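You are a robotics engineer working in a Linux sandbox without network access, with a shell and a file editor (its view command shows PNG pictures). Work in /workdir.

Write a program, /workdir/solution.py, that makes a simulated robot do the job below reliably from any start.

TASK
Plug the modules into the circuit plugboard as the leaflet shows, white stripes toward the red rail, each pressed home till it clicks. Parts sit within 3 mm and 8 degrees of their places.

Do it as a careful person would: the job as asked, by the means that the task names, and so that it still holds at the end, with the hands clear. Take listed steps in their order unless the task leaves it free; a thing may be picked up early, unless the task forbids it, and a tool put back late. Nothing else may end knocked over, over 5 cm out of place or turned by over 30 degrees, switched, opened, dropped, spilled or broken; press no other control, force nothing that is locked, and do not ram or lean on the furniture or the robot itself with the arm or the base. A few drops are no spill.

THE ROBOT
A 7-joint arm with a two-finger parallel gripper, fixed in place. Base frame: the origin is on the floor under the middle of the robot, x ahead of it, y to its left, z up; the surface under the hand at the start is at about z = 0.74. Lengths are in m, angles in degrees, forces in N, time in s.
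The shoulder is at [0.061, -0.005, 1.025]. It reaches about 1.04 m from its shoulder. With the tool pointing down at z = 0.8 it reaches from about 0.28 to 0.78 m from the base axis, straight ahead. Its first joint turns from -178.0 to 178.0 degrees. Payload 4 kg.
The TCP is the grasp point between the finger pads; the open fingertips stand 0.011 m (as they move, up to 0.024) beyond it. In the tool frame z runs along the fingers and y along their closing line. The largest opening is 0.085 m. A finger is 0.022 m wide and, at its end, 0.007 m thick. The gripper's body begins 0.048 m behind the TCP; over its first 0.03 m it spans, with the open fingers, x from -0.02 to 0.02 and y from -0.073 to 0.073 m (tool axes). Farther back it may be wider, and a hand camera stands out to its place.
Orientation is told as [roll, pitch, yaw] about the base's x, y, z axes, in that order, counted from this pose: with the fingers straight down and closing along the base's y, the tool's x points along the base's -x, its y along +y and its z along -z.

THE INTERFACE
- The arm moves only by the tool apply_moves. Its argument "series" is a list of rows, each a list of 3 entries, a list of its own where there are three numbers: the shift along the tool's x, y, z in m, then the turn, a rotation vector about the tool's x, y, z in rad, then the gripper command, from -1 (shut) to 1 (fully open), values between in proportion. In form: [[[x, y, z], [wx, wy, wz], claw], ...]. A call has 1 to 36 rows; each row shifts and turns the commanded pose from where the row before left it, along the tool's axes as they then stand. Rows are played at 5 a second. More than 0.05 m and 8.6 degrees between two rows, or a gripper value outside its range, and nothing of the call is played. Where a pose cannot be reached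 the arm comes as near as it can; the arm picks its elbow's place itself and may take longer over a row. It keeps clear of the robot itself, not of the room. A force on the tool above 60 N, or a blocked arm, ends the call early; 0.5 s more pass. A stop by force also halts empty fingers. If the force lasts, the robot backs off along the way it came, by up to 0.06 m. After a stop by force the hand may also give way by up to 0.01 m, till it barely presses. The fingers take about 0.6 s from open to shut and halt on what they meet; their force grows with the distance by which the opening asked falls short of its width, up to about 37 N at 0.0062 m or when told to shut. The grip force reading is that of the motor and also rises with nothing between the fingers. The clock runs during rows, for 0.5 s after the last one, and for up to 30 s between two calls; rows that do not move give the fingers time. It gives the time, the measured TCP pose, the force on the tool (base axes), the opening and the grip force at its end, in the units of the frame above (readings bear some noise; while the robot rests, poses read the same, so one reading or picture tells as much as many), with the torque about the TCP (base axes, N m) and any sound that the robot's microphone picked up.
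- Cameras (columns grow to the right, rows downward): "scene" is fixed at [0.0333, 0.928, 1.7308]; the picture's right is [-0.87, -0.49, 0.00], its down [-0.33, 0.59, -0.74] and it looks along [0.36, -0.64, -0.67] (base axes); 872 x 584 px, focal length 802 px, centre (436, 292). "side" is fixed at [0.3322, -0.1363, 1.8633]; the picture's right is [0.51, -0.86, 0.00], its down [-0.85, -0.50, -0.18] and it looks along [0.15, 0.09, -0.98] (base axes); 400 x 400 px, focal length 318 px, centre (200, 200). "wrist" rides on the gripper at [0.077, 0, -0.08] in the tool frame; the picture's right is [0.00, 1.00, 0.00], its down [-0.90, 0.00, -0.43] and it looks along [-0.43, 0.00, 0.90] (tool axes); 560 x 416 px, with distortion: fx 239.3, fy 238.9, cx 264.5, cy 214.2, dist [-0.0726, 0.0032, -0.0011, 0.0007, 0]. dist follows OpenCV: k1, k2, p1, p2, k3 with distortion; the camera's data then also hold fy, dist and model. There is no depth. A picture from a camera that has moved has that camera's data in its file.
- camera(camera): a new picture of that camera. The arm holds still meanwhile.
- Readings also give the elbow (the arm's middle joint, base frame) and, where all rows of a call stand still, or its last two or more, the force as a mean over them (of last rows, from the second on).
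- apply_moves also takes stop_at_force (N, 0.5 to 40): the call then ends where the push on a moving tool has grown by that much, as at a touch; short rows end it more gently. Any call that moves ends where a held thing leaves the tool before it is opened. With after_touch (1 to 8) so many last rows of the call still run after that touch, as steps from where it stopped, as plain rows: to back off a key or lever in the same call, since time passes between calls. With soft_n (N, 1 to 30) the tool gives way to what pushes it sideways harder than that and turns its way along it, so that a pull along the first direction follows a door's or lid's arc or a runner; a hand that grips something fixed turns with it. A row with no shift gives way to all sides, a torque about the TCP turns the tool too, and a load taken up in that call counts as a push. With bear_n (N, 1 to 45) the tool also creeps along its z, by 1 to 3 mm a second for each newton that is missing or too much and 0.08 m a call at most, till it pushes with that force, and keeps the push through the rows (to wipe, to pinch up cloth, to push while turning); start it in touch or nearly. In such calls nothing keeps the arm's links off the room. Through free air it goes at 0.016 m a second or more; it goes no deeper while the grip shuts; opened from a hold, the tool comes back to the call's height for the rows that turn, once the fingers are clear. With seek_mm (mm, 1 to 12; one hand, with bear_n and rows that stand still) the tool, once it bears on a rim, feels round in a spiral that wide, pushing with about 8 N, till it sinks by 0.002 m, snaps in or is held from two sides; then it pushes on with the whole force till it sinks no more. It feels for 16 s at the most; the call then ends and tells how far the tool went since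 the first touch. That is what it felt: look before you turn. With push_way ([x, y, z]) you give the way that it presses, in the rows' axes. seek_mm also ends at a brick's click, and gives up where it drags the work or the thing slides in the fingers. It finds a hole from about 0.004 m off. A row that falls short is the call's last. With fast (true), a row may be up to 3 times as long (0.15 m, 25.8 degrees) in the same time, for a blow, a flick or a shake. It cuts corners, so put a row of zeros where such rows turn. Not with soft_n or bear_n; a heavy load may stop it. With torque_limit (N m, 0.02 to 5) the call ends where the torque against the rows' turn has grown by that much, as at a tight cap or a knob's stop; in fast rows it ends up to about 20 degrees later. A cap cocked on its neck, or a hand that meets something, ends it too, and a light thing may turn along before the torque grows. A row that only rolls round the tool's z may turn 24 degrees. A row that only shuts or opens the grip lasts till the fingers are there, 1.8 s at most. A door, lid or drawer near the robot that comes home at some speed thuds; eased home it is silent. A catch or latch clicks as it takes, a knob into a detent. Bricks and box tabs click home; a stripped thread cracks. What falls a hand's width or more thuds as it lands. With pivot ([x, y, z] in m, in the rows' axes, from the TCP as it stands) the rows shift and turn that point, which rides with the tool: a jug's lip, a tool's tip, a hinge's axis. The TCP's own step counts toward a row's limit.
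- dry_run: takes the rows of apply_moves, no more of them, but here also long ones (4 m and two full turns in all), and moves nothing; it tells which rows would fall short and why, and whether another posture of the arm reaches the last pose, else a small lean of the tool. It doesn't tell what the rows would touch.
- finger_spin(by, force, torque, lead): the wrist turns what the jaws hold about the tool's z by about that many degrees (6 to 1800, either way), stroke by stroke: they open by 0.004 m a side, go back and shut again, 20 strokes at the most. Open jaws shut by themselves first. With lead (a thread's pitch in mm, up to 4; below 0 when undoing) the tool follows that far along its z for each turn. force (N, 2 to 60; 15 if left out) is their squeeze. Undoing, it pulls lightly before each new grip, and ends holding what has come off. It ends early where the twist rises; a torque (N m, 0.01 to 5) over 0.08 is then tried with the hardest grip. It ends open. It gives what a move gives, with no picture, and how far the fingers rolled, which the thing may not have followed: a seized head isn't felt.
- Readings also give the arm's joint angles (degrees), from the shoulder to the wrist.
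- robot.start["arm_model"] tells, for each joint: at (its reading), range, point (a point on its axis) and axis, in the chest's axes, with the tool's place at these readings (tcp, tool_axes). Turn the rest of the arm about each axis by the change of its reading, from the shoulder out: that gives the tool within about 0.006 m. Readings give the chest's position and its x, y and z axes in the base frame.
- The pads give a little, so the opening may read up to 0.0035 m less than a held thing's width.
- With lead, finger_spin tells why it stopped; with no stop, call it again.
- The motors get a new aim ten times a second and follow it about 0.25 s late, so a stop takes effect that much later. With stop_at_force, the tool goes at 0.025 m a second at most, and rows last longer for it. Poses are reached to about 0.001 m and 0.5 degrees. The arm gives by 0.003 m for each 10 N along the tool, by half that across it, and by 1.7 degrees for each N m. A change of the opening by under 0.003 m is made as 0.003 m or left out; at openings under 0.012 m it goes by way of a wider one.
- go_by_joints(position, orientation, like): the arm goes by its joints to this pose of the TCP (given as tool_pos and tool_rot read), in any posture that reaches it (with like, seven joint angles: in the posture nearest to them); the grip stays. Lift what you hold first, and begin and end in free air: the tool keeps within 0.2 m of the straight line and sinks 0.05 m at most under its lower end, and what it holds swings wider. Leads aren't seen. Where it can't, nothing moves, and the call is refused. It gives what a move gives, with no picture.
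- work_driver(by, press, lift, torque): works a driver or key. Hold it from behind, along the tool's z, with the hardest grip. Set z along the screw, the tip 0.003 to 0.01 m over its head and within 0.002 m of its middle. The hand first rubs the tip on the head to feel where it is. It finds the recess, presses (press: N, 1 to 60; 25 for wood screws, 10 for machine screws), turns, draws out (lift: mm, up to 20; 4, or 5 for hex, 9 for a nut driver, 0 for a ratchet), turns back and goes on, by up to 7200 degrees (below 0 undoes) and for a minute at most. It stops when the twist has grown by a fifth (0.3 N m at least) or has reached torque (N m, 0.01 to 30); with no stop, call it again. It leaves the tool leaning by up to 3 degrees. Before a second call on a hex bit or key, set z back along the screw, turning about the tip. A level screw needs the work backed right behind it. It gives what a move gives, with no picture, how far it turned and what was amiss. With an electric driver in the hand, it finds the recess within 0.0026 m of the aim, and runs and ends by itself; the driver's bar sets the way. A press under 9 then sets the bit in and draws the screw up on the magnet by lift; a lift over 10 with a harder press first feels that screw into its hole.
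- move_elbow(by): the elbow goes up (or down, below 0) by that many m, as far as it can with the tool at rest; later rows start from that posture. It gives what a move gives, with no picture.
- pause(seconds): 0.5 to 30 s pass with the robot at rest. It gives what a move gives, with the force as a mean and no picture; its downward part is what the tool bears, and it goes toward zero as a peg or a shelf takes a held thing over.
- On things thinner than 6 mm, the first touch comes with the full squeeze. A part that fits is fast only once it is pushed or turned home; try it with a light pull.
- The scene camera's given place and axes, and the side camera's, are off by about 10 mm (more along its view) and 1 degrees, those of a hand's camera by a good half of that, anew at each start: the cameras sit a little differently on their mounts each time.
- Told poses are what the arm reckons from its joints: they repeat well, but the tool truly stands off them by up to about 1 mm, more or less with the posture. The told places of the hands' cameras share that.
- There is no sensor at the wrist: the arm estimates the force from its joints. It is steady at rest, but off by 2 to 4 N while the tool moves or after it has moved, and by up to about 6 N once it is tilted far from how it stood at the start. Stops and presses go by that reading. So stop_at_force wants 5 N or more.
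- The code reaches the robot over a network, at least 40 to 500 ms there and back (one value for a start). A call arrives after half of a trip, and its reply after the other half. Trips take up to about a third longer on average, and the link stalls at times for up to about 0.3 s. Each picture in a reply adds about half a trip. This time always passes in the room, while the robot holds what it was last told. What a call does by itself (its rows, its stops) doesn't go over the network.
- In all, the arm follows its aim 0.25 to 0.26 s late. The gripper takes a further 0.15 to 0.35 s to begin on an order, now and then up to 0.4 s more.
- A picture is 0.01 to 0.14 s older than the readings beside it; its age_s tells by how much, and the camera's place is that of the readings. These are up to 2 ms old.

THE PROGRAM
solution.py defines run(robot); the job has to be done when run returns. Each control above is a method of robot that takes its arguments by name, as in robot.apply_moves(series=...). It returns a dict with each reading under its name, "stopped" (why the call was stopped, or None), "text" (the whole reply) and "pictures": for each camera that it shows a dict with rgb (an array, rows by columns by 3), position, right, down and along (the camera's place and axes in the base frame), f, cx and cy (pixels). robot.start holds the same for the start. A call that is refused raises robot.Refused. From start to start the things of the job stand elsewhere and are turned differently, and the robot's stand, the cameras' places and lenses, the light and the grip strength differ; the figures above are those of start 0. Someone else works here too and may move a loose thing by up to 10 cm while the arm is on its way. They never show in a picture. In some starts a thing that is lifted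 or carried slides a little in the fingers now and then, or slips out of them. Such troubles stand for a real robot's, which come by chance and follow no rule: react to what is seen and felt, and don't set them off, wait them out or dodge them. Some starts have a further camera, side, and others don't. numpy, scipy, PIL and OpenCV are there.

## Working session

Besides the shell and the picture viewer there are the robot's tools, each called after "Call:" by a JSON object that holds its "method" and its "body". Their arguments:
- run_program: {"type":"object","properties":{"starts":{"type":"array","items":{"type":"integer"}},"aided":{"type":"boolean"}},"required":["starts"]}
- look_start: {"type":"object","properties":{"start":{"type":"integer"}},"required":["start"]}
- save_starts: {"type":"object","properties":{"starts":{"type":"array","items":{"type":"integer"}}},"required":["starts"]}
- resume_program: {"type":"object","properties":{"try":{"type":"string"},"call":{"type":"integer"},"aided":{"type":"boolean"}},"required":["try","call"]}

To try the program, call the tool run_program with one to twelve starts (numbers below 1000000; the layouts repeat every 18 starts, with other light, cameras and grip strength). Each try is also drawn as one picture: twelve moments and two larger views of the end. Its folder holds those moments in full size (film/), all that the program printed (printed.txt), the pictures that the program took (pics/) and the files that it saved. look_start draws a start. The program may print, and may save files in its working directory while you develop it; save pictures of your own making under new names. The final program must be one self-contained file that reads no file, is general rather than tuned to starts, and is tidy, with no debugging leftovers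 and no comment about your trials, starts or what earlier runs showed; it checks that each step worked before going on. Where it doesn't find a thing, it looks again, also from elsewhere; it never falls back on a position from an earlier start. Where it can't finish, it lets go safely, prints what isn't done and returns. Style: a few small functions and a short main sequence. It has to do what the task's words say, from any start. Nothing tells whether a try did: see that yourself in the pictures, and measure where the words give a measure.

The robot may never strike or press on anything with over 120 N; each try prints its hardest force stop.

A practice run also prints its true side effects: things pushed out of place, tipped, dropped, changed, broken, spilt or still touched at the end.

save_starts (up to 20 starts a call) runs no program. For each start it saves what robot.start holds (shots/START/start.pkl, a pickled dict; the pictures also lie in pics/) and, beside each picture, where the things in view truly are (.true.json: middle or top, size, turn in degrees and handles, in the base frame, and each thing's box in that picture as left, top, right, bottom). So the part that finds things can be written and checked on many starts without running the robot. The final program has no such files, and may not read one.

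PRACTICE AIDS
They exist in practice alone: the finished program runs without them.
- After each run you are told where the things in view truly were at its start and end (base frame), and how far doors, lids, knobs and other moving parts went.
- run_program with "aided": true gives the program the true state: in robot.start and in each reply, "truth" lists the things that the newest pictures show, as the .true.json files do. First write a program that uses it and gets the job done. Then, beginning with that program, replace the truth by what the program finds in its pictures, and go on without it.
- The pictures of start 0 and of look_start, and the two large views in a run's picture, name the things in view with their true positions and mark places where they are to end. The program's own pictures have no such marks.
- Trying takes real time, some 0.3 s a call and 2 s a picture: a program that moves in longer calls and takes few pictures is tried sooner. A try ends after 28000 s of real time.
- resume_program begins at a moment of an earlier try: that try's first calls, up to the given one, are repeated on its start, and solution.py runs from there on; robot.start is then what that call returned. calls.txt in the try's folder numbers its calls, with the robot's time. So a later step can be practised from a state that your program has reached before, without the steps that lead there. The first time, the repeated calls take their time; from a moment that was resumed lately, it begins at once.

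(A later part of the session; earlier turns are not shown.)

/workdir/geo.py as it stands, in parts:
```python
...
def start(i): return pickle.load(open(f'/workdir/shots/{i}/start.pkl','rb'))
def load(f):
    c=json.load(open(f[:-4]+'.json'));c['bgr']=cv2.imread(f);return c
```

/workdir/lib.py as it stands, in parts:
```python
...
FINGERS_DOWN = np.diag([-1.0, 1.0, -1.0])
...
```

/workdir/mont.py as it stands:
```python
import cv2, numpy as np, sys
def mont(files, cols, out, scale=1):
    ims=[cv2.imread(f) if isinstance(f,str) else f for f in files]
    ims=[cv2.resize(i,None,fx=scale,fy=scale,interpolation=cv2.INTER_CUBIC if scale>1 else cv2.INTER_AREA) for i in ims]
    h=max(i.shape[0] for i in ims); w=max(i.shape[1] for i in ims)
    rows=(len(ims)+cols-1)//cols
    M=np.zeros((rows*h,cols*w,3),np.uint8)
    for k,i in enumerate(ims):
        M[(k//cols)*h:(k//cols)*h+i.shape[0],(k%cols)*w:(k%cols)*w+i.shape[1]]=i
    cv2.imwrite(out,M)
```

Call:
{"method": "run_program", "body": {"starts": [1,2,3,4,5,6,7,8,9,10,12,13], "aided": true}}

```text
start 1: the program ran to its end; ended at 136 s after 168 calls; force stops 0; side effects: none; picture: runs/009_start1/film.png
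truly, at the start (base frame, m): circuit plugboard middle [0.615, -0.04, 0.755], turned -91.0 degrees; fuse module middle [0.785, 0.188, 0.758], turned -1.0 degrees; link module middle [0.776, -0.306, 0.76], turned 180.0 degrees; link module middle [0.665, -0.285, 0.765], turned -90.0 degrees; blue resistor module middle [0.497, 0.399, 0.765], turned -10.0 degrees; red lamp module middle [0.665, 0.225, 0.769], turned -90.0 degrees; diode module middle [0.525, 0.355, 0.766], turned -90.0 degrees; beige resistor module middle [0.376, -0.216, 0.751], turned -176.0 degrees; yellow lamp module middle [0.525, 0.225, 0.769], turned -90.0 degrees; link module middle [0.595, -0.285, 0.765], turned -90.0 degrees; beige resistor module middle [0.669, 0.413, 0.762], turned -90.0 degrees; green lamp module middle [0.577, -0.49, 0.752], turned -88.0 degrees; diode module middle [0.525, -0.415, 0.766], turned -90.0 degrees; blue resistor module middle [0.525, -0.35, 0.766], turned -90.0 degrees; orange lamp module middle [0.595, 0.29, 0.769], turned -90.0 degrees; left module tray middle [0.615, 0.29, 0.75], turned -90.0 degrees
truly, at the end (base frame, m): circuit plugboard middle [0.615, -0.04, 0.755], turned -91.0 degrees; fuse module middle [0.785, 0.188, 0.758], turned -1.0 degrees; link module middle [0.776, -0.306, 0.76], turned 180.0 degrees; link module middle [0.665, -0.285, 0.765], turned -90.0 degrees; blue resistor module middle [0.497, 0.399, 0.765], turned -10.0 degrees; red lamp module middle [0.665, 0.225, 0.769], turned -90.0 degrees; diode module middle [0.525, 0.355, 0.766], turned -90.0 degrees; beige resistor module middle [0.376, -0.216, 0.751], turned -176.0 degrees; yellow lamp module middle [0.525, 0.225, 0.769], turned -90.0 degrees; link module middle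 [0.595, -0.285, 0.765], turned -90.0 degrees; beige resistor module middle [0.669, 0.413, 0.762], turned -90.0 degrees; green lamp module middle [0.577, -0.49, 0.752], turned -88.0 degrees; diode module middle [0.525, -0.415, 0.766], turned -90.0 degrees; blue resistor module middle [0.525, -0.35, 0.766], turned -90.0 degrees; orange lamp module middle [0.595, 0.29, 0.769], turned -90.0 degrees; left module tray middle [0.615, 0.29, 0.75], turned -90.0 degrees
truly, parts that move: black player clock key slides from 0 (shut) to 3 (open) mm: -0 at the start, -0 to -0 on the way, -0 at the end

start 2: the program ran to its end; ended at 179 s after 204 calls; force stops 0; side effects: none; picture: runs/009_start2/film.png
truly, at the start (base frame, m): circuit plugboard middle [0.683, 0.024, 0.755], turned -95.0 degrees; fuse module middle [0.647, 0.287, 0.766], turned -91.0 degrees; link module middle [0.645, -0.3, 0.765], turned -90.0 degrees; link module middle [0.827, -0.264, 0.752], turned -4.0 degrees; blue resistor module middle [0.579, 0.354, 0.766], turned -91.0 degrees; red lamp module middle [0.635, 0.237, 0.76], turned -92.0 degrees; diode module middle [0.568, 0.47, 0.756], turned 100.0 degrees; beige resistor module middle [0.442, -0.42, 0.751], turned 169.0 degrees; yellow lamp module middle [0.577, 0.289, 0.769], turned -91.0 degrees; link module middle [0.655, -0.15, 0.759], turned 150.0 degrees; beige resistor module middle [0.65, 0.417, 0.766], turned 89.0 degrees; green lamp module middle [0.606, -0.415, 0.767], turned 58.0 degrees; diode module middle [0.575, -0.365, 0.766], turned -90.0 degrees; blue resistor module middle [0.489, -0.359, 0.751], turned 101.0 degrees; orange lamp module middle [0.678, 0.468, 0.76], turned 89.0 degrees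; right module tray middle [0.665, -0.3, 0.75], turned -90.0 degrees
truly, at the end (base frame, m): circuit plugboard middle [0.683, 0.024, 0.755], turned -95.0 degrees; fuse module middle [0.647, 0.287, 0.766], turned -91.0 degrees; link module middle [0.645, -0.3, 0.765], turned -90.0 degrees; link module middle [0.827, -0.264, 0.752], turned -4.0 degrees; blue resistor module middle [0.579, 0.354, 0.766], turned -91.0 degrees; red lamp module middle [0.635, 0.237, 0.76], turned -92.0 degrees; diode module middle [0.568, 0.47, 0.756], turned 100.0 degrees; beige resistor module middle [0.442, -0.42, 0.751], turned 169.0 degrees; yellow lamp module middle [0.577, 0.289, 0.769], turned -91.0 degrees; link module middle [0.655, -0.15, 0.759], turned 150.0 degrees; beige resistor module middle [0.65, 0.417, 0.766], turned 89.0 degrees; green lamp module middle [0.606, -0.415, 0.767], turned 58.0 degrees; diode module middle [0.575, -0.365, 0.766], turned -90.0 degrees; blue resistor module middle [0.489, -0.359, 0.751], turned 101.0 degrees; orange lamp module middle [0.678, 0.468, 0.76], turned 89.0 degrees; left module tray middle [0.669, 0.352, 0.75], turned -91.0 degrees
truly, parts that move: black player clock key slides from 0 (shut) to 3 (open) mm: -0 at the start, -0 to -0 on the way, -0 at the end; sandwich press switch turns from -7 (shut) to 7 (open) degrees: -7 at the start, -7 to -7 on the way, -7 at the end

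start 3: the program ran to its end; ended at 222 s after 168 calls; force stops 0; side effects: none; picture: runs/009_start3/film.png
truly, at the start (base frame, m): circuit plugboard middle [0.678, 0.011, 0.755], turned -95.0 degrees; fuse module middle [0.652, 0.26, 0.766], turned -91.0 degrees; link module middle [0.645, -0.3, 0.765], turned -90.0 degrees; link module middle [0.715, -0.235, 0.765], turned -90.0 degrees; blue resistor module middle [0.582, 0.325, 0.766], turned -91.0 degrees; red lamp module middle [0.722, 0.259, 0.769], turned -91.0 degrees; diode module middle [0.551, 0.448, 0.762], turned 89.0 degrees; beige resistor module middle [0.457, -0.17, 0.751], turned 65.0 degrees; yellow lamp module middle [0.582, 0.26, 0.769], turned -91.0 degrees; link module middle [0.843, -0.254, 0.758], turned 180.0 degrees; beige resistor module middle [0.698, 0.491, 0.758], turned -111.0 degrees; green lamp module middle [0.658, -0.419, 0.761], turned 90.0 degrees; diode module middle [0.575, -0.365, 0.766], turned -90.0 degrees; blue resistor module middle [0.575, -0.3, 0.766], turned -90.0 degrees; orange lamp module middle [0.652, 0.325, 0.769], turned -91.0 degrees; left module tray middle [0.672, 0.324, 0.75], turned -91.0 degrees
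truly, at the end (base frame, m): circuit plugboard middle [0.678, 0.011, 0.755], turned -95.0 degrees; fuse module middle [0.652, 0.26, 0.766], turned -91.0 degrees; link module middle [0.645, -0.3, 0.765], turned -90.0 degrees; link module middle [0.715, -0.235, 0.765], turned -90.0 degrees; blue resistor module middle [0.582, 0.325, 0.766], turned -91.0 degrees; red lamp module middle [0.722, 0.259, 0.769], turned -91.0 degrees; diode module middle [0.551, 0.448, 0.762], turned 89.0 degrees; beige resistor module middle [0.457, -0.17, 0.751], turned 65.0 degrees; yellow lamp module middle [0.582, 0.26, 0.769], turned -91.0 degrees; link module middle [0.843, -0.254, 0.758], turned 180.0 degrees; beige resistor module middle [0.698, 0.491, 0.758], turned -111.0 degrees; green lamp module middle [0.658, -0.419, 0.761], turned 90.0 degrees; diode module middle [0.575, -0.365, 0.766], turned -90.0 degrees; blue resistor module middle [0.575, -0.3, 0.766], turned -90.0 degrees; orange lamp module middle [0.652, 0.325, 0.769], turned -91.0 degrees; left module tray middle [0.672, 0.324, 0.75], turned -91.0 degrees
truly, parts that move: black player clock key slides from 0 (shut) to 3 (open) mm: -0 at the start, -0 to -0 on the way, -0 at the end

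start 4: the program ran to its end; ended at 180 s after 180 calls; force stops 0; side effects: none; picture: runs/009_start4/film.png
truly, at the start (base frame, m): circuit plugboard middle [0.684, 0.025, 0.755], turned -88.0 degrees; fuse module middle [0.645, 0.275, 0.766], turned -90.0 degrees; link module middle [0.645, -0.3, 0.765], turned -90.0 degrees; link module middle [0.641, -0.158, 0.758], turned -90.0 degrees; blue resistor module middle [0.575, 0.34, 0.766], turned -90.0 degrees; red lamp module middle [0.715, 0.275, 0.769], turned -90.0 degrees; diode module middle [0.597, 0.457, 0.756], turned 100.0 degrees; beige resistor module middle [0.504, -0.164, 0.752], turned 97.0 degrees; yellow lamp module middle [0.575, 0.275, 0.769], turned -90.0 degrees; link module middle [0.645, -0.235, 0.765], turned -90.0 degrees; beige resistor module middle [0.681, 0.456, 0.764], turned -79.0 degrees; green lamp module middle [0.689, -0.416, 0.76], turned -90.0 degrees; diode module middle [0.575, -0.365, 0.766], turned -90.0 degrees; blue resistor module middle [0.575, -0.3, 0.766], turned -90.0 degrees; orange lamp module middle [0.804, 0.301, 0.768], turned 114.0 degrees; left module tray middle [0.665, 0.34, 0.75], turned -90.0 degrees
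truly, at the end (base frame, m): circuit plugboard middle [0.684, 0.025, 0.755], turned -88.0 degrees; fuse module middle [0.645, 0.275, 0.766], turned -90.0 degrees; link module middle [0.645, -0.3, 0.765], turned -90.0 degrees; link module middle [0.641, -0.158, 0.758], turned -90.0 degrees; blue resistor module middle [0.575, 0.34, 0.766], turned -90.0 degrees; red lamp module middle [0.715, 0.275, 0.769], turned -90.0 degrees; diode module middle [0.597, 0.457, 0.756], turned 100.0 degrees; beige resistor module middle [0.504, -0.164, 0.752], turned 97.0 degrees; yellow lamp module middle [0.575, 0.275, 0.769], turned -90.0 degrees; link module middle [0.645, -0.235, 0.765], turned -90.0 degrees; beige resistor module middle [0.681, 0.456, 0.764], turned -79.0 degrees; green lamp module middle [0.689, -0.416, 0.76], turned -90.0 degrees; diode module middle [0.575, -0.365, 0.766], turned -90.0 degrees; blue resistor module middle [0.575, -0.3, 0.766], turned -90.0 degrees; orange lamp module middle [0.804, 0.301, 0.768], turned 114.0 degrees; left module tray middle [0.665, 0.34, 0.75], turned -90.0 degrees
truly, parts that move: black player clock key slides from 0 (shut) to 3 (open) mm: -0 at the start, -0 to -0 on the way, -0 at the end

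start 5: the program ran to its end; ended at 180 s after 168 calls; force stops 0; side effects: none; picture: runs/009_start5/film.png
truly, at the start (base frame, m): circuit plugboard middle [0.615, 0.02, 0.755], turned -90.0 degrees; fuse module middle [0.595, 0.275, 0.766], turned -90.0 degrees; link module middle [0.595, -0.3, 0.765], turned -90.0 degrees; link module middle [0.665, -0.235, 0.765], turned -90.0 degrees; blue resistor module middle [0.525, 0.34, 0.766], turned -90.0 degrees; red lamp module middle [0.665, 0.275, 0.769], turned -90.0 degrees; diode module middle [0.525, 0.405, 0.766], turned -90.0 degrees; beige resistor module middle [0.492, -0.191, 0.757], turned -76.0 degrees; yellow lamp module middle [0.525, 0.275, 0.769], turned -90.0 degrees; link module middle [0.581, -0.162, 0.752], turned 98.0 degrees; beige resistor module middle [0.781, 0.3, 0.758], turned 177.0 degrees; green lamp module middle [0.664, -0.453, 0.751], turned 16.0 degrees; diode module middle [0.525, -0.365, 0.766], turned -90.0 degrees; blue resistor module middle [0.525, -0.3, 0.766], turned -90.0 degrees; orange lamp module middle [0.546, 0.196, 0.757], turned -28.0 degrees; right module tray middle [0.615, -0.3, 0.75], turned -90.0 degrees
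truly, at the end (base frame, m): circuit plugboard middle [0.615, 0.02, 0.755], turned -90.0 degrees; fuse module middle [0.595, 0.275, 0.766], turned -90.0 degrees; link module middle [0.595, -0.3, 0.765], turned -90.0 degrees; link module middle [0.665, -0.235, 0.765], turned -90.0 degrees; blue resistor module middle [0.525, 0.34, 0.766], turned -90.0 degrees; red lamp module middle [0.665, 0.275, 0.769], turned -90.0 degrees; diode module middle [0.525, 0.405, 0.766], turned -90.0 degrees; beige resistor module middle [0.492, -0.191, 0.757], turned -76.0 degrees; yellow lamp module middle [0.525, 0.275, 0.769], turned -90.0 degrees; link module middle [0.581, -0.162, 0.752], turned 98.0 degrees; beige resistor module middle [0.781, 0.3, 0.758], turned 177.0 degrees; green lamp module middle [0.664, -0.453, 0.751], turned 16.0 degrees; diode module middle [0.525, -0.365, 0.766], turned -90.0 degrees; blue resistor module middle [0.525, -0.3, 0.766], turned -90.0 degrees; orange lamp module middle [0.546, 0.196, 0.757], turned -28.0 degrees; blue patch plug middle [0.823, 0.324, 0.75], turned -179.0 degrees

start 6: the program ran to its end; ended at 148 s after 192 calls; force stops 0; side effects: none; picture: runs/009_start6/film.png
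truly, at the start (base frame, m): circuit plugboard middle [0.626, 0.011, 0.755], turned -91.0 degrees; fuse module middle [0.595, 0.275, 0.766], turned -90.0 degrees; link module middle [0.595, -0.3, 0.765], turned -90.0 degrees; link module middle [0.778, -0.225, 0.759], turned -180.0 degrees; blue resistor module middle [0.519, 0.458, 0.756], turned -157.0 degrees; red lamp module middle [0.582, 0.194, 0.752], turned -91.0 degrees; diode module middle [0.403, 0.447, 0.751], turned -156.0 degrees; beige resistor module middle [0.475, -0.133, 0.758], turned 111.0 degrees; yellow lamp module middle [0.525, 0.275, 0.769], turned -90.0 degrees; link module middle [0.595, -0.235, 0.765], turned -90.0 degrees; beige resistor module middle [0.599, 0.463, 0.762], turned -89.0 degrees; green lamp module middle [0.629, -0.411, 0.768], turned 170.0 degrees; diode module middle [0.525, -0.365, 0.766], turned -90.0 degrees; blue resistor module middle [0.525, -0.3, 0.766], turned -90.0 degrees; orange lamp module middle [0.595, 0.34, 0.769], turned -90.0 degrees
truly, at the end (base frame, m): circuit plugboard middle [0.626, 0.011, 0.755], turned -91.0 degrees; fuse module middle [0.595, 0.275, 0.766], turned -90.0 degrees; link module middle [0.595, -0.3, 0.765], turned -90.0 degrees; link module middle [0.778, -0.225, 0.759], turned -180.0 degrees; blue resistor module middle [0.519, 0.458, 0.756], turned -157.0 degrees; red lamp module middle [0.582, 0.194, 0.752], turned -91.0 degrees; diode module middle [0.403, 0.447, 0.751], turned -156.0 degrees; beige resistor module middle [0.475, -0.133, 0.758], turned 111.0 degrees; yellow lamp module middle [0.525, 0.275, 0.769], turned -90.0 degrees; link module middle [0.595, -0.235, 0.765], turned -90.0 degrees; beige resistor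 module middle [0.599, 0.463, 0.762], turned -89.0 degrees; green lamp module middle [0.629, -0.411, 0.768], turned 170.0 degrees; diode module middle [0.525, -0.365, 0.766], turned -90.0 degrees; blue resistor module middle [0.525, -0.3, 0.766], turned -90.0 degrees; orange lamp module middle [0.595, 0.34, 0.769], turned -90.0 degrees; left module tray middle [0.615, 0.34, 0.75], turned -90.0 degrees
truly, parts that move: black player clock key slides from 0 (shut) to 3 (open) mm: -0 at the start, -0 to -0 on the way, -0 at the end

start 7: the program ran to its end; ended at 143 s after 184 calls; force stops 0; side effects: none; picture: runs/009_start7/film.png
truly, at the start (base frame, m): circuit plugboard middle [0.601, 0.068, 0.755], turned -91.0 degrees; fuse module middle [0.595, 0.325, 0.766], turned -90.0 degrees; link module middle [0.765, -0.185, 0.762], turned -180.0 degrees; link module middle [0.665, -0.185, 0.765], turned -90.0 degrees; blue resistor module middle [0.525, 0.39, 0.766], turned -90.0 degrees; red lamp module middle [0.785, 0.304, 0.757], turned -15.0 degrees; diode module middle [0.471, 0.499, 0.764], turned 160.0 degrees; beige resistor module middle [0.525, -0.185, 0.766], turned 90.0 degrees; yellow lamp module middle [0.525, 0.325, 0.769], turned -90.0 degrees; link module middle [0.552, -0.135, 0.76], turned 90.0 degrees; beige resistor module middle [0.624, 0.502, 0.757], turned 88.0 degrees; green lamp module middle [0.587, -0.417, 0.76], turned -38.0 degrees; diode module middle [0.525, -0.315, 0.766], turned -90.0 degrees; blue resistor module middle [0.525, -0.25, 0.766], turned -90.0 degrees; orange lamp module middle [0.595, 0.39, 0.769], turned -90.0 degrees; left module tray middle [0.615, 0.39, 0.75], turned -90.0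 degrees
truly, at the end (base frame, m): circuit plugboard middle [0.601, 0.068, 0.755], turned -91.0 degrees; fuse module middle [0.595, 0.325, 0.766], turned -90.0 degrees; link module middle [0.765, -0.185, 0.762], turned -180.0 degrees; link module middle [0.665, -0.185, 0.765], turned -90.0 degrees; blue resistor module middle [0.525, 0.39, 0.766], turned -90.0 degrees; red lamp module middle [0.785, 0.304, 0.757], turned -15.0 degrees; diode module middle [0.471, 0.499, 0.764], turned 160.0 degrees; beige resistor module middle [0.525, -0.185, 0.766], turned 90.0 degrees; yellow lamp module middle [0.525, 0.325, 0.769], turned -90.0 degrees; link module middle [0.552, -0.135, 0.76], turned 90.0 degrees; beige resistor module middle [0.624, 0.502, 0.757], turned 88.0 degrees; green lamp module middle [0.587, -0.417, 0.76], turned -38.0 degrees; diode module middle [0.525, -0.315, 0.766], turned -90.0 degrees; blue resistor module middle [0.525, -0.25, 0.766], turned -90.0 degrees; orange lamp module middle [0.595, 0.39, 0.769], turned -90.0 degrees; left module tray middle [0.615, 0.39, 0.75], turned -90.0 degrees
the arm was stopped on its way ('green lamp module', (0.587, -0.417, 0.76))
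the arm was stopped on its way ('green lamp module', (0.587, -0.417, 0.76))

start 8: the program ran to its end; ended at 155 s after 168 calls; force stops 0; side effects: none; picture: runs/009_start8/film.png
truly, at the start (base frame, m): circuit plugboard middle [0.647, 0.023, 0.755], turned -87.0 degrees; fuse module middle [0.604, 0.274, 0.766], turned -89.0 degrees; link module middle [0.614, -0.412, 0.757], turned 91.0 degrees; link module middle [0.598, -0.185, 0.76], turned -90.0 degrees; blue resistor module middle [0.533, 0.338, 0.766], turned -89.0 degrees; red lamp module middle [0.674, 0.275, 0.769], turned -89.0 degrees; diode module middle [0.532, 0.403, 0.766], turned -89.0 degrees; beige resistor module middle [0.481, -0.462, 0.759], turned 168.0 degrees; yellow lamp module middle [0.534, 0.273, 0.769], turned -89.0 degrees; link module middle [0.595, -0.235, 0.765], turned -90.0 degrees; beige resistor module middle [0.596, 0.475, 0.76], turned 91.0 degrees; green lamp module middle [0.782, -0.227, 0.756], turned 0.0 degrees; diode module middle [0.525, -0.365, 0.766], turned -90.0 degrees; blue resistor module middle [0.413, -0.371, 0.751], turned -177.0 degrees; orange lamp module middle [0.603, 0.339, 0.769], turned -89.0 degrees; right module tray middle [0.615, -0.3, 0.75], turned -90.0 degrees
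truly, at the end (base frame, m): circuit plugboard middle [0.647, 0.023, 0.755], turned -87.0 degrees; fuse module middle [0.604, 0.274, 0.766], turned -89.0 degrees; link module middle [0.614, -0.412, 0.757], turned 91.0 degrees; link module middle [0.598, -0.185, 0.76], turned -90.0 degrees; blue resistor module middle [0.533, 0.338, 0.766], turned -89.0 degrees; red lamp module middle [0.674, 0.275, 0.769], turned -89.0 degrees; diode module middle [0.532, 0.403, 0.766], turned -89.0 degrees; beige resistor module middle [0.481, -0.462, 0.759], turned 168.0 degrees; yellow lamp module middle [0.534, 0.273, 0.769], turned -89.0 degrees; link module middle [0.595, -0.235, 0.765], turned -90.0 degrees; beige resistor module middle [0.596, 0.475, 0.76], turned 91.0 degrees; green lamp module middle [0.782, -0.227, 0.756], turned 0.0 degrees; diode module middle [0.525, -0.365, 0.766], turned -90.0 degrees; blue resistor module middle [0.413, -0.371, 0.751], turned -177.0 degrees; orange lamp module middle [0.603, 0.339, 0.769], turned -89.0 degrees; left module tray middle [0.623, 0.34, 0.75], turned -89.0 degrees
truly, parts that move: sandwich press switch turns from -7 (shut) to 7 (open) degrees: -7 at the start, -7 to -7 on the way, -7 at the end

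start 9: the program ran to its end; ended at 195 s after 193 calls; force stops 0; side effects: none; picture: runs/009_start9/film.png
truly, at the start (base frame, m): circuit plugboard middle [0.611, -0.035, 0.755], turned -93.0 degrees; fuse module middle [0.762, 0.215, 0.764], turned 169.0 degrees; link module middle [0.582, -0.495, 0.752], turned 110.0 degrees; link module middle [0.665, -0.285, 0.765], turned -90.0 degrees; blue resistor module middle [0.402, 0.398, 0.751], turned -12.0 degrees; red lamp module middle [0.67, 0.221, 0.769], turned -91.0 degrees; diode module middle [0.518, 0.412, 0.762], turned -85.0 degrees; beige resistor module middle [0.419, -0.221, 0.751], turned 87.0 degrees; yellow lamp module middle [0.53, 0.223, 0.769], turned -91.0 degrees; link module middle [0.777, -0.303, 0.759], turned 0.0 degrees; beige resistor module middle [0.72, 0.485, 0.758], turned -19.0 degrees; green lamp module middle [0.595, -0.415, 0.769], turned 90.0 degrees; diode module middle [0.525, -0.415, 0.766], turned -90.0 degrees; blue resistor module middle [0.525, -0.35, 0.766], turned -90.0 degrees; orange lamp module middle [0.571, 0.172, 0.759], turned -91.0 degrees; left module tray middle [0.621, 0.286, 0.75], turned -91.0 degrees
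truly, at the end (base frame, m): circuit plugboard middle [0.611, -0.035, 0.755], turned -93.0 degrees; fuse module middle [0.762, 0.215, 0.764], turned 169.0 degrees; link module middle [0.582, -0.495, 0.752], turned 110.0 degrees; link module middle [0.665, -0.285, 0.765], turned -90.0 degrees; blue resistor module middle [0.402, 0.398, 0.751], turned -12.0 degrees; red lamp module middle [0.67, 0.221, 0.769], turned -91.0 degrees; diode module middle [0.518, 0.412, 0.762], turned -85.0 degrees; beige resistor module middle [0.419, -0.221, 0.751], turned 87.0 degrees; yellow lamp module middle [0.53, 0.223, 0.769], turned -91.0 degrees; link module middle [0.777, -0.303, 0.759], turned 0.0 degrees; beige resistor module middle [0.652, 0.522, 0.758], turned -18.0 degrees; green lamp module middle [0.595, -0.415, 0.769], turned 90.0 degrees; diode module middle [0.525, -0.415, 0.766], turned -90.0 degrees; blue resistor module middle [0.525, -0.35, 0.766], turned -90.0 degrees; orange lamp module middle [0.571, 0.172, 0.759], turned -91.0 degrees; blue patch lead middle [0.829, 0.401, 0.747]
truly, parts that move: black player clock key slides from 0 (shut) to 3 (open) mm: -0 at the start, -0 to -0 on the way, -0 at the end

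start 10: the program ran to its end; ended at 155 s after 168 calls; force stops 0; side effects: none; picture: runs/009_start10/film.png
truly, at the start (base frame, m): circuit plugboard middle [0.599, 0.077, 0.755], turned -89.0 degrees; fuse module middle [0.597, 0.508, 0.764], turned 74.0 degrees; link module middle [0.584, -0.135, 0.76], turned 90.0 degrees; link module middle [0.665, -0.185, 0.765], turned -90.0 degrees; blue resistor module middle [0.534, 0.394, 0.766], turned -90.0 degrees; red lamp module middle [0.543, 0.25, 0.756], turned -87.0 degrees; diode module middle [0.534, 0.459, 0.766], turned -90.0 degrees; beige resistor module middle [0.496, -0.108, 0.752], turned 71.0 degrees; yellow lamp module middle [0.534, 0.329, 0.769], turned -90.0 degrees; link module middle [0.566, -0.365, 0.76], turned 90.0 degrees; beige resistor module middle [0.666, 0.511, 0.76], turned -90.0 degrees; green lamp module middle [0.625, -0.368, 0.76], turned -90.0 degrees; diode module middle [0.525, -0.315, 0.766], turned -90.0 degrees; blue resistor module middle [0.525, -0.25, 0.766], turned -90.0 degrees; orange lamp module middle [0.604, 0.394, 0.769], turned -90.0 degrees
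truly, at the end (base frame, m): circuit plugboard middle [0.599, 0.077, 0.755], turned -89.0 degrees; fuse module middle [0.597, 0.508, 0.764], turned 74.0 degrees; link module middle [0.584, -0.135, 0.76], turned 90.0 degrees; link module middle [0.665, -0.185, 0.765], turned -90.0 degrees; blue resistor module middle [0.534, 0.394, 0.766], turned -90.0 degrees; red lamp module middle [0.543, 0.25, 0.756], turned -87.0 degrees; diode module middle [0.534, 0.459, 0.766], turned -90.0 degrees; beige resistor module middle [0.496, -0.108, 0.752], turned 71.0 degrees; yellow lamp module middle [0.534, 0.329, 0.769], turned -90.0 degrees; link module middle [0.566, -0.365, 0.76], turned 90.0 degrees; beige resistor module middle [0.666, 0.511, 0.76], turned -90.0 degrees; green lamp module middle [0.625, -0.368, 0.76], turned -90.0 degrees; diode module middle [0.525, -0.315, 0.766], turned -90.0 degrees; blue resistor module middle [0.525, -0.25, 0.766], turned -90.0 degrees; orange lamp module middle [0.604, 0.394, 0.769], turned -90.0 degrees; left module tray middle [0.624, 0.394, 0.75], turned -90.0 degrees
truly, parts that move: sandwich press switch turns from -7 (shut) to 7 (open) degrees: -7 at the start, -7 to -7 on the way, -7 at the end

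start 12: the program ran to its end; ended at 221 s after 184 calls; force stops 0; side effects: none; picture: runs/009_start12/film.png
truly, at the start (base frame, m): circuit plugboard middle [0.596, 0.186, 0.755], turned -176.0 degrees; fuse module middle [0.595, 0.425, 0.766], turned -90.0 degrees; link module middle [0.743, -0.04, 0.757], turned 84.0 degrees; link module middle [0.56, -0.032, 0.756], turned 93.0 degrees; blue resistor module middle [0.433, 0.597, 0.751], turned 158.0 degrees; red lamp module middle [0.665, 0.425, 0.769], turned -90.0 degrees; diode module middle [0.525, 0.555, 0.766], turned -90.0 degrees; beige resistor module middle [0.51, -0.268, 0.756], turned 120.0 degrees; yellow lamp module middle [0.504, 0.597, 0.767], turned -92.0 degrees; link module middle [0.595, -0.085, 0.765], turned -90.0 degrees; beige resistor module middle [0.61, 0.692, 0.758], turned 14.0 degrees; green lamp module middle [0.626, -0.33, 0.751], turned 90.0 degrees; diode module middle [0.525, -0.215, 0.766], turned -90.0 degrees; blue resistor module middle [0.525, -0.15, 0.766], turned -90.0 degrees; orange lamp module middle [0.582, 0.378, 0.767], turned 80.0 degrees; left module tray middle [0.615, 0.49, 0.75], turned -90.0 degrees
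truly, at the end (base frame, m): circuit plugboard middle [0.596, 0.186, 0.755], turned -176.0 degrees; fuse module middle [0.595, 0.425, 0.766], turned -90.0 degrees; link module middle [0.743, -0.04, 0.757], turned 84.0 degrees; link module middle [0.56, -0.032, 0.756], turned 93.0 degrees; blue resistor module middle [0.433, 0.597, 0.751], turned 158.0 degrees; red lamp module middle [0.665, 0.425, 0.769], turned -90.0 degrees; diode module middle [0.525, 0.555, 0.766], turned -90.0 degrees; beige resistor module middle [0.51, -0.268, 0.756], turned 120.0 degrees; yellow lamp module middle [0.504, 0.597, 0.767], turned -92.0 degrees; link module middle [0.595, -0.085, 0.765], turned -90.0 degrees; beige resistor module middle [0.61, 0.692, 0.758], turned 14.0 degrees; green lamp module middle [0.626, -0.33, 0.751], turned 90.0 degrees; diode module middle [0.525, -0.215, 0.766], turned -90.0 degrees; blue resistor module middle [0.525, -0.15, 0.766], turned -90.0 degrees; orange lamp module middle [0.582, 0.378, 0.767], turned 80.0 degrees; left module tray middle [0.615, 0.49, 0.75], turned -90.0 degrees
truly, parts that move: sandwich press plate turns from 0 (shut) to 100 (open) degrees: -0 at the start, -0 to -0 on the way, -0 at the end; sandwich press switch turns from -7 (shut) to 7 (open) degrees: -7 at the start, -7 to -7 on the way, -7 at the end
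the arm was stopped on its way ('green lamp module', (0.626, -0.33, 0.751))
the arm was stopped on its way ('green lamp module', (0.626, -0.33, 0.751))

start 13: the program ran to its end; ended at 172 s after 156 calls; force stops 0; side effects: none; picture: runs/009_start13/film.png
truly, at the start (base frame, m): circuit plugboard middle [0.676, 0.052, 0.755], turned -91.0 degrees; fuse module middle [0.609, 0.274, 0.756], turned -154.0 degrees; link module middle [0.836, -0.181, 0.759], turned -6.0 degrees; link module middle [0.653, -0.135, 0.759], turned 90.0 degrees; blue resistor module middle [0.575, 0.39, 0.766], turned -90.0 degrees; red lamp module middle [0.715, 0.325, 0.769], turned -90.0 degrees; diode module middle [0.575, 0.455, 0.766], turned -90.0 degrees; beige resistor module middle [0.505, -0.055, 0.758], turned -162.0 degrees; yellow lamp module middle [0.575, 0.325, 0.769], turned -90.0 degrees; link module middle [0.645, -0.185, 0.765], turned -90.0 degrees; beige resistor module middle [0.711, 0.567, 0.751], turned 23.0 degrees; green lamp module middle [0.672, -0.396, 0.752], turned -100.0 degrees; diode module middle [0.575, -0.315, 0.766], turned -90.0 degrees; blue resistor module middle [0.575, -0.25, 0.766], turned -90.0 degrees; orange lamp module middle [0.645, 0.39, 0.769], turned -90.0 degrees; left module tray middle [0.665, 0.39, 0.75], turned -90.0 degrees
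truly, at the end (base frame, m): circuit plugboard middle [0.676, 0.052, 0.755], turned -91.0 degrees; fuse module middle [0.609, 0.274, 0.756], turned -154.0 degrees; link module middle [0.836, -0.181, 0.759], turned -6.0 degrees; link module middle [0.653, -0.135, 0.759], turned 90.0 degrees; blue resistor module middle [0.575, 0.39, 0.766], turned -90.0 degrees; red lamp module middle [0.715, 0.325, 0.769], turned -90.0 degrees; diode module middle [0.575, 0.455, 0.766], turned -90.0 degrees; beige resistor module middle [0.505, -0.055, 0.758], turned -162.0 degrees; yellow lamp module middle [0.575, 0.325, 0.769], turned -90.0 degrees; link module middle [0.645, -0.185, 0.765], turned -90.0 degrees; beige resistor module middle [0.711, 0.567, 0.751], turned 23.0 degrees; green lamp module middle [0.672, -0.396, 0.752], turned -100.0 degrees; diode module middle [0.575, -0.315, 0.766], turned -90.0 degrees; blue resistor module middle [0.575, -0.25, 0.766], turned -90.0 degrees; orange lamp module middle [0.645, 0.39, 0.769], turned -90.0 degrees; left module tray middle [0.665, 0.39, 0.75], turned -90.0 degrees
truly, parts that move: black player clock key slides from 0 (shut) to 3 (open) mm: -0 at the start, -0 to -0 on the way, -0 at the end
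```

Call:
{"method": "run_program", "body": {"starts": [14,15,16,17], "aided": true}}

```text
start 14: the program ran to its end; ended at 141 s after 180 calls; force stops 0; side effects: none; picture: runs/010_start14/film.png
truly, at the start (base frame, m): circuit plugboard middle [0.606, -0.006, 0.755], turned -10.0 degrees; fuse module middle [0.595, 0.275, 0.766], turned -90.0 degrees; link module middle [0.577, -0.19, 0.764], turned 18.0 degrees; link module middle [0.665, -0.235, 0.765], turned -90.0 degrees; blue resistor module middle [0.525, 0.34, 0.766], turned -90.0 degrees; red lamp module middle [0.571, 0.226, 0.768], turned 170.0 degrees; diode module middle [0.408, 0.44, 0.751], turned 81.0 degrees; beige resistor module middle [0.396, -0.368, 0.751], turned -114.0 degrees; yellow lamp module middle [0.525, 0.275, 0.769], turned -90.0 degrees; link module middle [0.595, -0.235, 0.765], turned -90.0 degrees; beige resistor module middle [0.684, 0.525, 0.758], turned -43.0 degrees; green lamp module middle [0.675, -0.45, 0.752], turned -123.0 degrees; diode module middle [0.525, -0.365, 0.766], turned -90.0 degrees; blue resistor module middle [0.525, -0.3, 0.766], turned -90.0 degrees; orange lamp module middle [0.595, 0.34, 0.769], turned -90.0 degrees; left module tray middle [0.615, 0.34, 0.75], turned -90.0 degrees
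truly, at the end (base frame, m): circuit plugboard middle [0.606, -0.006, 0.755], turned -10.0 degrees; fuse module middle [0.595, 0.275, 0.766], turned -90.0 degrees; link module middle [0.577, -0.19, 0.764], turned 18.0 degrees; link module middle [0.665, -0.235, 0.765], turned -90.0 degrees; blue resistor module middle [0.525, 0.34, 0.766], turned -90.0 degrees; red lamp module middle [0.571, 0.226, 0.768], turned 170.0 degrees; diode module middle [0.408, 0.44, 0.751], turned 81.0 degrees; beige resistor module middle [0.396, -0.368, 0.751], turned -114.0 degrees; yellow lamp module middle [0.525, 0.275, 0.769], turned -90.0 degrees; link module middle [0.595, -0.235, 0.765], turned -90.0 degrees; beige resistor module middle [0.684, 0.525, 0.758], turned -43.0 degrees; green lamp module middle [0.675, -0.45, 0.752], turned -123.0 degrees; diode module middle [0.525, -0.365, 0.766], turned -90.0 degrees; blue resistor module middle [0.525, -0.3, 0.766], turned -90.0 degrees; orange lamp module middle [0.595, 0.34, 0.769], turned -90.0 degrees; blue patch lead middle [0.84, 0.457, 0.747]
truly, parts that move: black player clock key slides from 0 (shut) to 3 (open) mm: -0 at the start, -0 to -0 on the way, -0 at the end

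start 15: the program ran to its end; ended at 179 s after 204 calls; force stops 0; side effects: none; picture: runs/010_start15/film.png
truly, at the start (base frame, m): circuit plugboard middle [0.66, 0.063, 0.755], turned -89.0 degrees; fuse module middle [0.595, 0.325, 0.766], turned -90.0 degrees; link module middle [0.595, -0.25, 0.765], turned -90.0 degrees; link module middle [0.665, -0.185, 0.765], turned -90.0 degrees; blue resistor module middle [0.525, 0.39, 0.766], turned -90.0 degrees; red lamp module middle [0.671, 0.5, 0.768], turned -164.0 degrees; diode module middle [0.385, 0.533, 0.758], turned 75.0 degrees; beige resistor module middle [0.45, -0.111, 0.751], turned 15.0 degrees; yellow lamp module middle [0.525, 0.325, 0.769], turned -90.0 degrees; link module middle [0.595, -0.185, 0.765], turned -90.0 degrees; beige resistor module middle [0.543, 0.567, 0.751], turned 147.0 degrees; green lamp module middle [0.571, -0.118, 0.762], turned -90.0 degrees; diode module middle [0.466, -0.344, 0.762], turned 179.0 degrees; blue resistor module middle [0.525, -0.25, 0.766], turned -90.0 degrees; orange lamp module middle [0.557, 0.253, 0.762], turned -104.0 degrees; sandwich press switch middle [0.52, -0.659, 0.928], turned to -7.0 degrees (shut -7.0, open 7.0)
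truly, at the end (base frame, m): circuit plugboard middle [0.66, 0.063, 0.755], turned -89.0 degrees; fuse module middle [0.595, 0.325, 0.766], turned -90.0 degrees; link module middle [0.595, -0.25, 0.765], turned -90.0 degrees; link module middle [0.665, -0.185, 0.765], turned -90.0 degrees; blue resistor module middle [0.525, 0.39, 0.766], turned -90.0 degrees; red lamp module middle [0.671, 0.5, 0.768], turned -164.0 degrees; diode module middle [0.385, 0.533, 0.758], turned 75.0 degrees; beige resistor module middle [0.45, -0.111, 0.751], turned 15.0 degrees; yellow lamp module middle [0.525, 0.325, 0.769], turned -90.0 degrees; link module middle [0.595, -0.185, 0.765], turned -90.0 degrees; beige resistor module middle [0.543, 0.567, 0.751], turned 147.0 degrees; green lamp module middle [0.571, -0.118, 0.762], turned -90.0 degrees; diode module middle [0.466, -0.344, 0.762], turned 179.0 degrees; blue resistor module middle [0.525, -0.25, 0.766], turned -90.0 degrees; orange lamp module middle [0.557, 0.253, 0.762], turned -104.0 degrees; left module tray middle [0.615, 0.39, 0.75], turned -90.0 degrees
truly, parts that move: sandwich press switch turns from -7 (shut) to 7 (open) degrees: -7 at the start, -7 to -7 on the way, -7 at the end

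start 16: the program ran to its end; ended at 204 s after 180 calls; force stops 0; side effects: none; picture: runs/010_start16/film.png
truly, at the start (base frame, m): circuit plugboard middle [0.615, -0.011, 0.755], turned -90.0 degrees; fuse module middle [0.781, 0.183, 0.758], turned 174.0 degrees; link module middle [0.634, -0.468, 0.761], turned -90.0 degrees; link module middle [0.665, -0.285, 0.765], turned -90.0 degrees; blue resistor module middle [0.525, 0.29, 0.766], turned -90.0 degrees; red lamp module middle [0.665, 0.225, 0.769], turned -90.0 degrees; diode module middle [0.379, 0.405, 0.758], turned 76.0 degrees; beige resistor module middle [0.525, -0.285, 0.766], turned 90.0 degrees; yellow lamp module middle [0.525, 0.225, 0.769], turned -90.0 degrees; link module middle [0.595, -0.285, 0.765], turned -90.0 degrees; beige resistor module middle [0.685, 0.45, 0.751], turned 159.0 degrees; green lamp module middle [0.566, -0.236, 0.767], turned 82.0 degrees; diode module middle [0.525, -0.415, 0.766], turned -90.0 degrees; blue resistor module middle [0.525, -0.35, 0.766], turned -90.0 degrees; orange lamp module middle [0.606, 0.405, 0.759], turned 90.0 degrees; right module tray middle [0.615, -0.35, 0.75], turned -90.0 degrees
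truly, at the end (base frame, m): circuit plugboard middle [0.615, -0.011, 0.755], turned -90.0 degrees; fuse module middle [0.781, 0.183, 0.758], turned 174.0 degrees; link module middle [0.634, -0.468, 0.761], turned -90.0 degrees; link module middle [0.665, -0.285, 0.765], turned -90.0 degrees; blue resistor module middle [0.525, 0.29, 0.766], turned -90.0 degrees; red lamp module middle [0.665, 0.225, 0.769], turned -90.0 degrees; diode module middle [0.379, 0.405, 0.758], turned 76.0 degrees; beige resistor module middle [0.525, -0.285, 0.766], turned 90.0 degrees; yellow lamp module middle [0.525, 0.225, 0.769], turned -90.0 degrees; link module middle [0.595, -0.285, 0.765], turned -90.0 degrees; beige resistor module middle [0.685, 0.45, 0.751], turned 159.0 degrees; green lamp module middle [0.566, -0.236, 0.767], turned 82.0 degrees; diode module middle [0.525, -0.415, 0.766], turned -90.0 degrees; blue resistor module middle [0.525, -0.35, 0.766], turned -90.0 degrees; orange lamp module middle [0.606, 0.405, 0.759], turned 90.0 degrees; blue patch lead middle [0.839, 0.38, 0.747]
truly, parts that move: black player clock key slides from 0 (shut) to 3 (open) mm: -0 at the start, -0 to -0 on the way, -0 at the end

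start 17: the program ran to its end; ended at 172 s after 204 calls; force stops 0; side effects: none; picture: runs/010_start17/film.png
truly, at the start (base frame, m): circuit plugboard middle [0.691, 0.067, 0.755], turned -90.0 degrees; fuse module middle [0.682, 0.507, 0.76], turned 90.0 degrees; link module middle [0.805, -0.13, 0.762], turned -177.0 degrees; link module middle [0.715, -0.185, 0.765], turned -90.0 degrees; blue resistor module middle [0.575, 0.39, 0.766], turned -90.0 degrees; red lamp module middle [0.802, 0.28, 0.76], turned 180.0 degrees; diode module middle [0.474, 0.491, 0.751], turned 103.0 degrees; beige resistor module middle [0.524, -0.13, 0.762], turned 168.0 degrees; yellow lamp module middle [0.575, 0.325, 0.769], turned -90.0 degrees; link module middle [0.645, -0.185, 0.765], turned -90.0 degrees; beige resistor module middle [0.645, 0.564, 0.751], turned 59.0 degrees; green lamp module middle [0.636, -0.375, 0.762], turned -89.0 degrees; diode module middle [0.474, -0.327, 0.751], turned -174.0 degrees; blue resistor module middle [0.575, -0.25, 0.766], turned -90.0 degrees; orange lamp module middle [0.62, 0.275, 0.767], turned 110.0 degrees
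truly, at the end (base frame, m): circuit plugboard middle [0.691, 0.067, 0.755], turned -90.0 degrees; fuse module middle [0.682, 0.507, 0.76], turned 90.0 degrees; link module middle [0.805, -0.13, 0.762], turned -177.0 degrees; link module middle [0.715, -0.185, 0.765], turned -90.0 degrees; blue resistor module middle [0.575, 0.39, 0.766], turned -90.0 degrees; red lamp module middle [0.802, 0.28, 0.76], turned 180.0 degrees; diode module middle [0.474, 0.491, 0.751], turned 103.0 degrees; beige resistor module middle [0.524, -0.13, 0.762], turned 168.0 degrees; yellow lamp module middle [0.575, 0.325, 0.769], turned -90.0 degrees; link module middle [0.645, -0.185, 0.765], turned -90.0 degrees; beige resistor module middle [0.645, 0.564, 0.751], turned 59.0 degrees; green lamp module middle [0.636, -0.375, 0.762], turned -89.0 degrees; diode module middle [0.474, -0.327, 0.751], turned -174.0 degrees; blue resistor module middle [0.575, -0.25, 0.766], turned -90.0 degrees; orange lamp module middle [0.62, 0.275, 0.767], turned 110.0 degrees; left module tray middle [0.665, 0.39, 0.75], turned -90.0 degrees
truly, parts that move: black player clock key slides from 0 (shut) to 3 (open) mm: -0 at the start, -0 to -0 on the way, -0 at the end
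```

```bash
cd /workdir; ls runs/009_start7 | head; wc runs/009_start7/calls.txt; grep -n -v -E "dry_run|camera" runs/009_start7/calls.txt | sed -n 28,44p | cut -c1-260; python3 - <<'E'
import pickle,numpy as np
from lib import *
for r in ('009_start7','009_start12'):
    raw=pickle.load(open(f'runs/{r}/views.pkl','rb'))
    for tag,p,T,o,tr in raw[14:21]:
        print(tag,T[:3,3].round(3),Rotation.from_matrix(T[:3,:3]@FINGERS_DOWN).as_euler('xyz',degrees=True).round())
E
```

```text
calls.txt
film
film.png
pics
printed.txt
solution.py
views.pkl
 184  736 3766 runs/009_start7/calls.txt
55:55 44.0 s apply_moves
58:58 49.3 s apply_moves
59:59 50.0 s apply_moves
62:62 58.4 s apply_moves
63:63 59.2 s apply_moves
66:66 62.6 s apply_moves
68:68 65.8 s apply_moves
70:70 70.7 s apply_moves
71:71 71.4 s apply_moves
74:74 73.0 s apply_moves
75:75 73.7 s apply_moves
78:78 75.7 s apply_moves
79:79 76.4 s apply_moves
82:82 78.2 s apply_moves
83:83 78.9 s apply_moves
86:86 80.5 s apply_moves
87:87 81.2 s apply_moves
cal [0.606 0.121 0.909] [ -0.  30. -90.]
('green lamp module', (0.587, -0.417, 0.76)) [ 0.586 -0.458  0.825] [ -0.   0. -90.]
('green lamp module', (0.587, -0.417, 0.76)) [ 0.549 -0.444  0.845] [ -0.   0. 120.]
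('green lamp module', (0.587, -0.417, 0.76)) [ 0.644 -0.35   0.845] [  0.  -0. 120.]
('link module', (0.765, -0.185, 0.762)) [ 0.728 -0.156  0.828] [  0.  -0. 120.]
('link module', (0.765, -0.185, 0.762)) [ 0.727 -0.068  0.826] [ -0.  20. 150.]
('link module', (0.765, -0.185, 0.762)) [ 0.724 -0.121  0.828] [  0.   0. 150.]
cal [0.593 0.242 0.91 ] [  0.  30. -90.]
('green lamp module', (0.626, -0.33, 0.751)) [ 0.627 -0.329  0.833] [  0.  20. -90.]
('green lamp module', (0.626, -0.33, 0.751)) [ 0.529 -0.409  0.834] [  0.   1. -90.]
('green lamp module', (0.626, -0.33, 0.751)) [ 0.654 -0.37   0.837] [  -0.    1. -150.]
('beige resistor module', (0.51, -0.268, 0.756)) [ 0.537 -0.308  0.841] [  -1.    1. -150.]
('beige resistor module', (0.51, -0.268, 0.756)) [ 0.404 -0.268  0.84 ] [  -0.    0. -120.]
('beige resistor module', (0.51, -0.268, 0.756)) [ 0.433 -0.364  0.841] [ -0.   0. 180.]
```

```bash
cd /workdir && sed -n 54,72p runs/009_start7/calls.txt | tr '\n' ';'; cat > solution.py <<'E'
def run(robot):
    print(robot.start['text'][:900])
E
```

```text
54 43.2 s apply_moves;55 44.0 s apply_moves;56 44.0 s camera;57 44.1 s dry_run;58 49.3 s apply_moves;59 50.0 s apply_moves;60 50.1 s camera;61 54.9 s dry_run;62 58.4 s apply_moves;63 59.2 s apply_moves;64 59.2 s camera;65 59.4 s dry_run;66 62.6 s apply_moves;67 62.7 s dry_run;68 65.8 s apply_moves;69 65.9 s dry_run;70 70.7 s apply_moves;71 71.4 s apply_moves;72 71.5 s camera;
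```

Call:
{"method": "resume_program", "body": {"try": "009_start7", "call": 66}}

```text
start 7: the program ran to its end; ended at 63 s after 0 calls; force stops 0; side effects: none; picture: runs/011_start7/film.png
truly, at the start (base frame, m): circuit plugboard middle [0.601, 0.068, 0.755], turned -91.0 degrees; fuse module middle [0.595, 0.325, 0.766], turned -90.0 degrees; link module middle [0.765, -0.185, 0.762], turned -180.0 degrees; link module middle [0.665, -0.185, 0.765], turned -90.0 degrees; blue resistor module middle [0.525, 0.39, 0.766], turned -90.0 degrees; red lamp module middle [0.785, 0.304, 0.757], turned -15.0 degrees; diode module middle [0.471, 0.499, 0.764], turned 160.0 degrees; beige resistor module middle [0.525, -0.185, 0.766], turned 90.0 degrees; yellow lamp module middle [0.525, 0.325, 0.769], turned -90.0 degrees; link module middle [0.552, -0.135, 0.76], turned 90.0 degrees; beige resistor module middle [0.624, 0.502, 0.757], turned 88.0 degrees; green lamp module middle [0.587, -0.417, 0.76], turned -38.0 degrees; diode module middle [0.525, -0.315, 0.766], turned -90.0 degrees; blue resistor module middle [0.525, -0.25, 0.766], turned -90.0 degrees; orange lamp module middle [0.595, 0.39, 0.769], turned -90.0 degrees; left module tray middle [0.615, 0.39, 0.75], turned -90.0 degrees
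truly, at the end (base frame, m): circuit plugboard middle [0.601, 0.068, 0.755], turned -91.0 degrees; fuse module middle [0.595, 0.325, 0.766], turned -90.0 degrees; link module middle [0.765, -0.185, 0.762], turned -180.0 degrees; link module middle [0.665, -0.185, 0.765], turned -90.0 degrees; blue resistor module middle [0.525, 0.39, 0.766], turned -90.0 degrees; red lamp module middle [0.785, 0.304, 0.757], turned -15.0 degrees; diode module middle [0.471, 0.499, 0.764], turned 160.0 degrees; beige resistor module middle [0.525, -0.185, 0.766], turned 90.0 degrees; yellow lamp module middle [0.525, 0.325, 0.769], turned -90.0 degrees; link module middle [0.552, -0.135, 0.76], turned 90.0 degrees; beige resistor module middle [0.624, 0.502, 0.757], turned 88.0 degrees; green lamp module middle [0.587, -0.417, 0.76], turned -38.0 degrees; diode module middle [0.525, -0.315, 0.766], turned -90.0 degrees; blue resistor module middle [0.525, -0.25, 0.766], turned -90.0 degrees; orange lamp module middle [0.595, 0.39, 0.769], turned -90.0 degrees; right module tray middle [0.615, -0.25, 0.75], turned -90.0 degrees
time_s: 62.6
tool_pos: [0.5927, -0.4671, 0.8459]
tool_rot: [0.9, -0.2, -178.0]
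ft_force: [11.2, 19.3, -0.1]
ft_torque: [-0.76, 0.51, 0.58]
finger_gap: 0.0832
grip_force: 0.1
joint angles: [-39.3, 68.7, 9.4, 25.3, -8.1, 85.8, 45.3]
elbow: [0.3601, -0.253, 1.177]
joints allow a turn about the tool's z of: [220.0, -130.0]
chest position: [0.0003, 0.0006, 1.0248]
chest axes: [[1.0, 0.0, -0.0003], [0.0, 1.0, -0.0005], [0.0003, 0.0005, 1.0]]
```

```bash
cd /workdir && ls runs/011_start7/film runs/011_start7/pics; python3 - <<'E'
from mont import mont
import glob
mont([sorted(glob.glob('runs/011_start7/film/*'))[-1]]+sorted(glob.glob('runs/011_start7/pics/*.png'))[-2:]+['shots/7/pics/000_scene.png'],2,'v/a.png')
E
```

```text
runs/011_start7/film:
00_0s.png
01_6s.png
02_11s.png
03_16s.png
04_22s.png
05_27s.png
06_32s.png
07_40s.png
08_49s.png
09_55s.png
10_63s.png
11_63s.pngls: cannot access 'runs/011_start7/pics': No such file or directory
```

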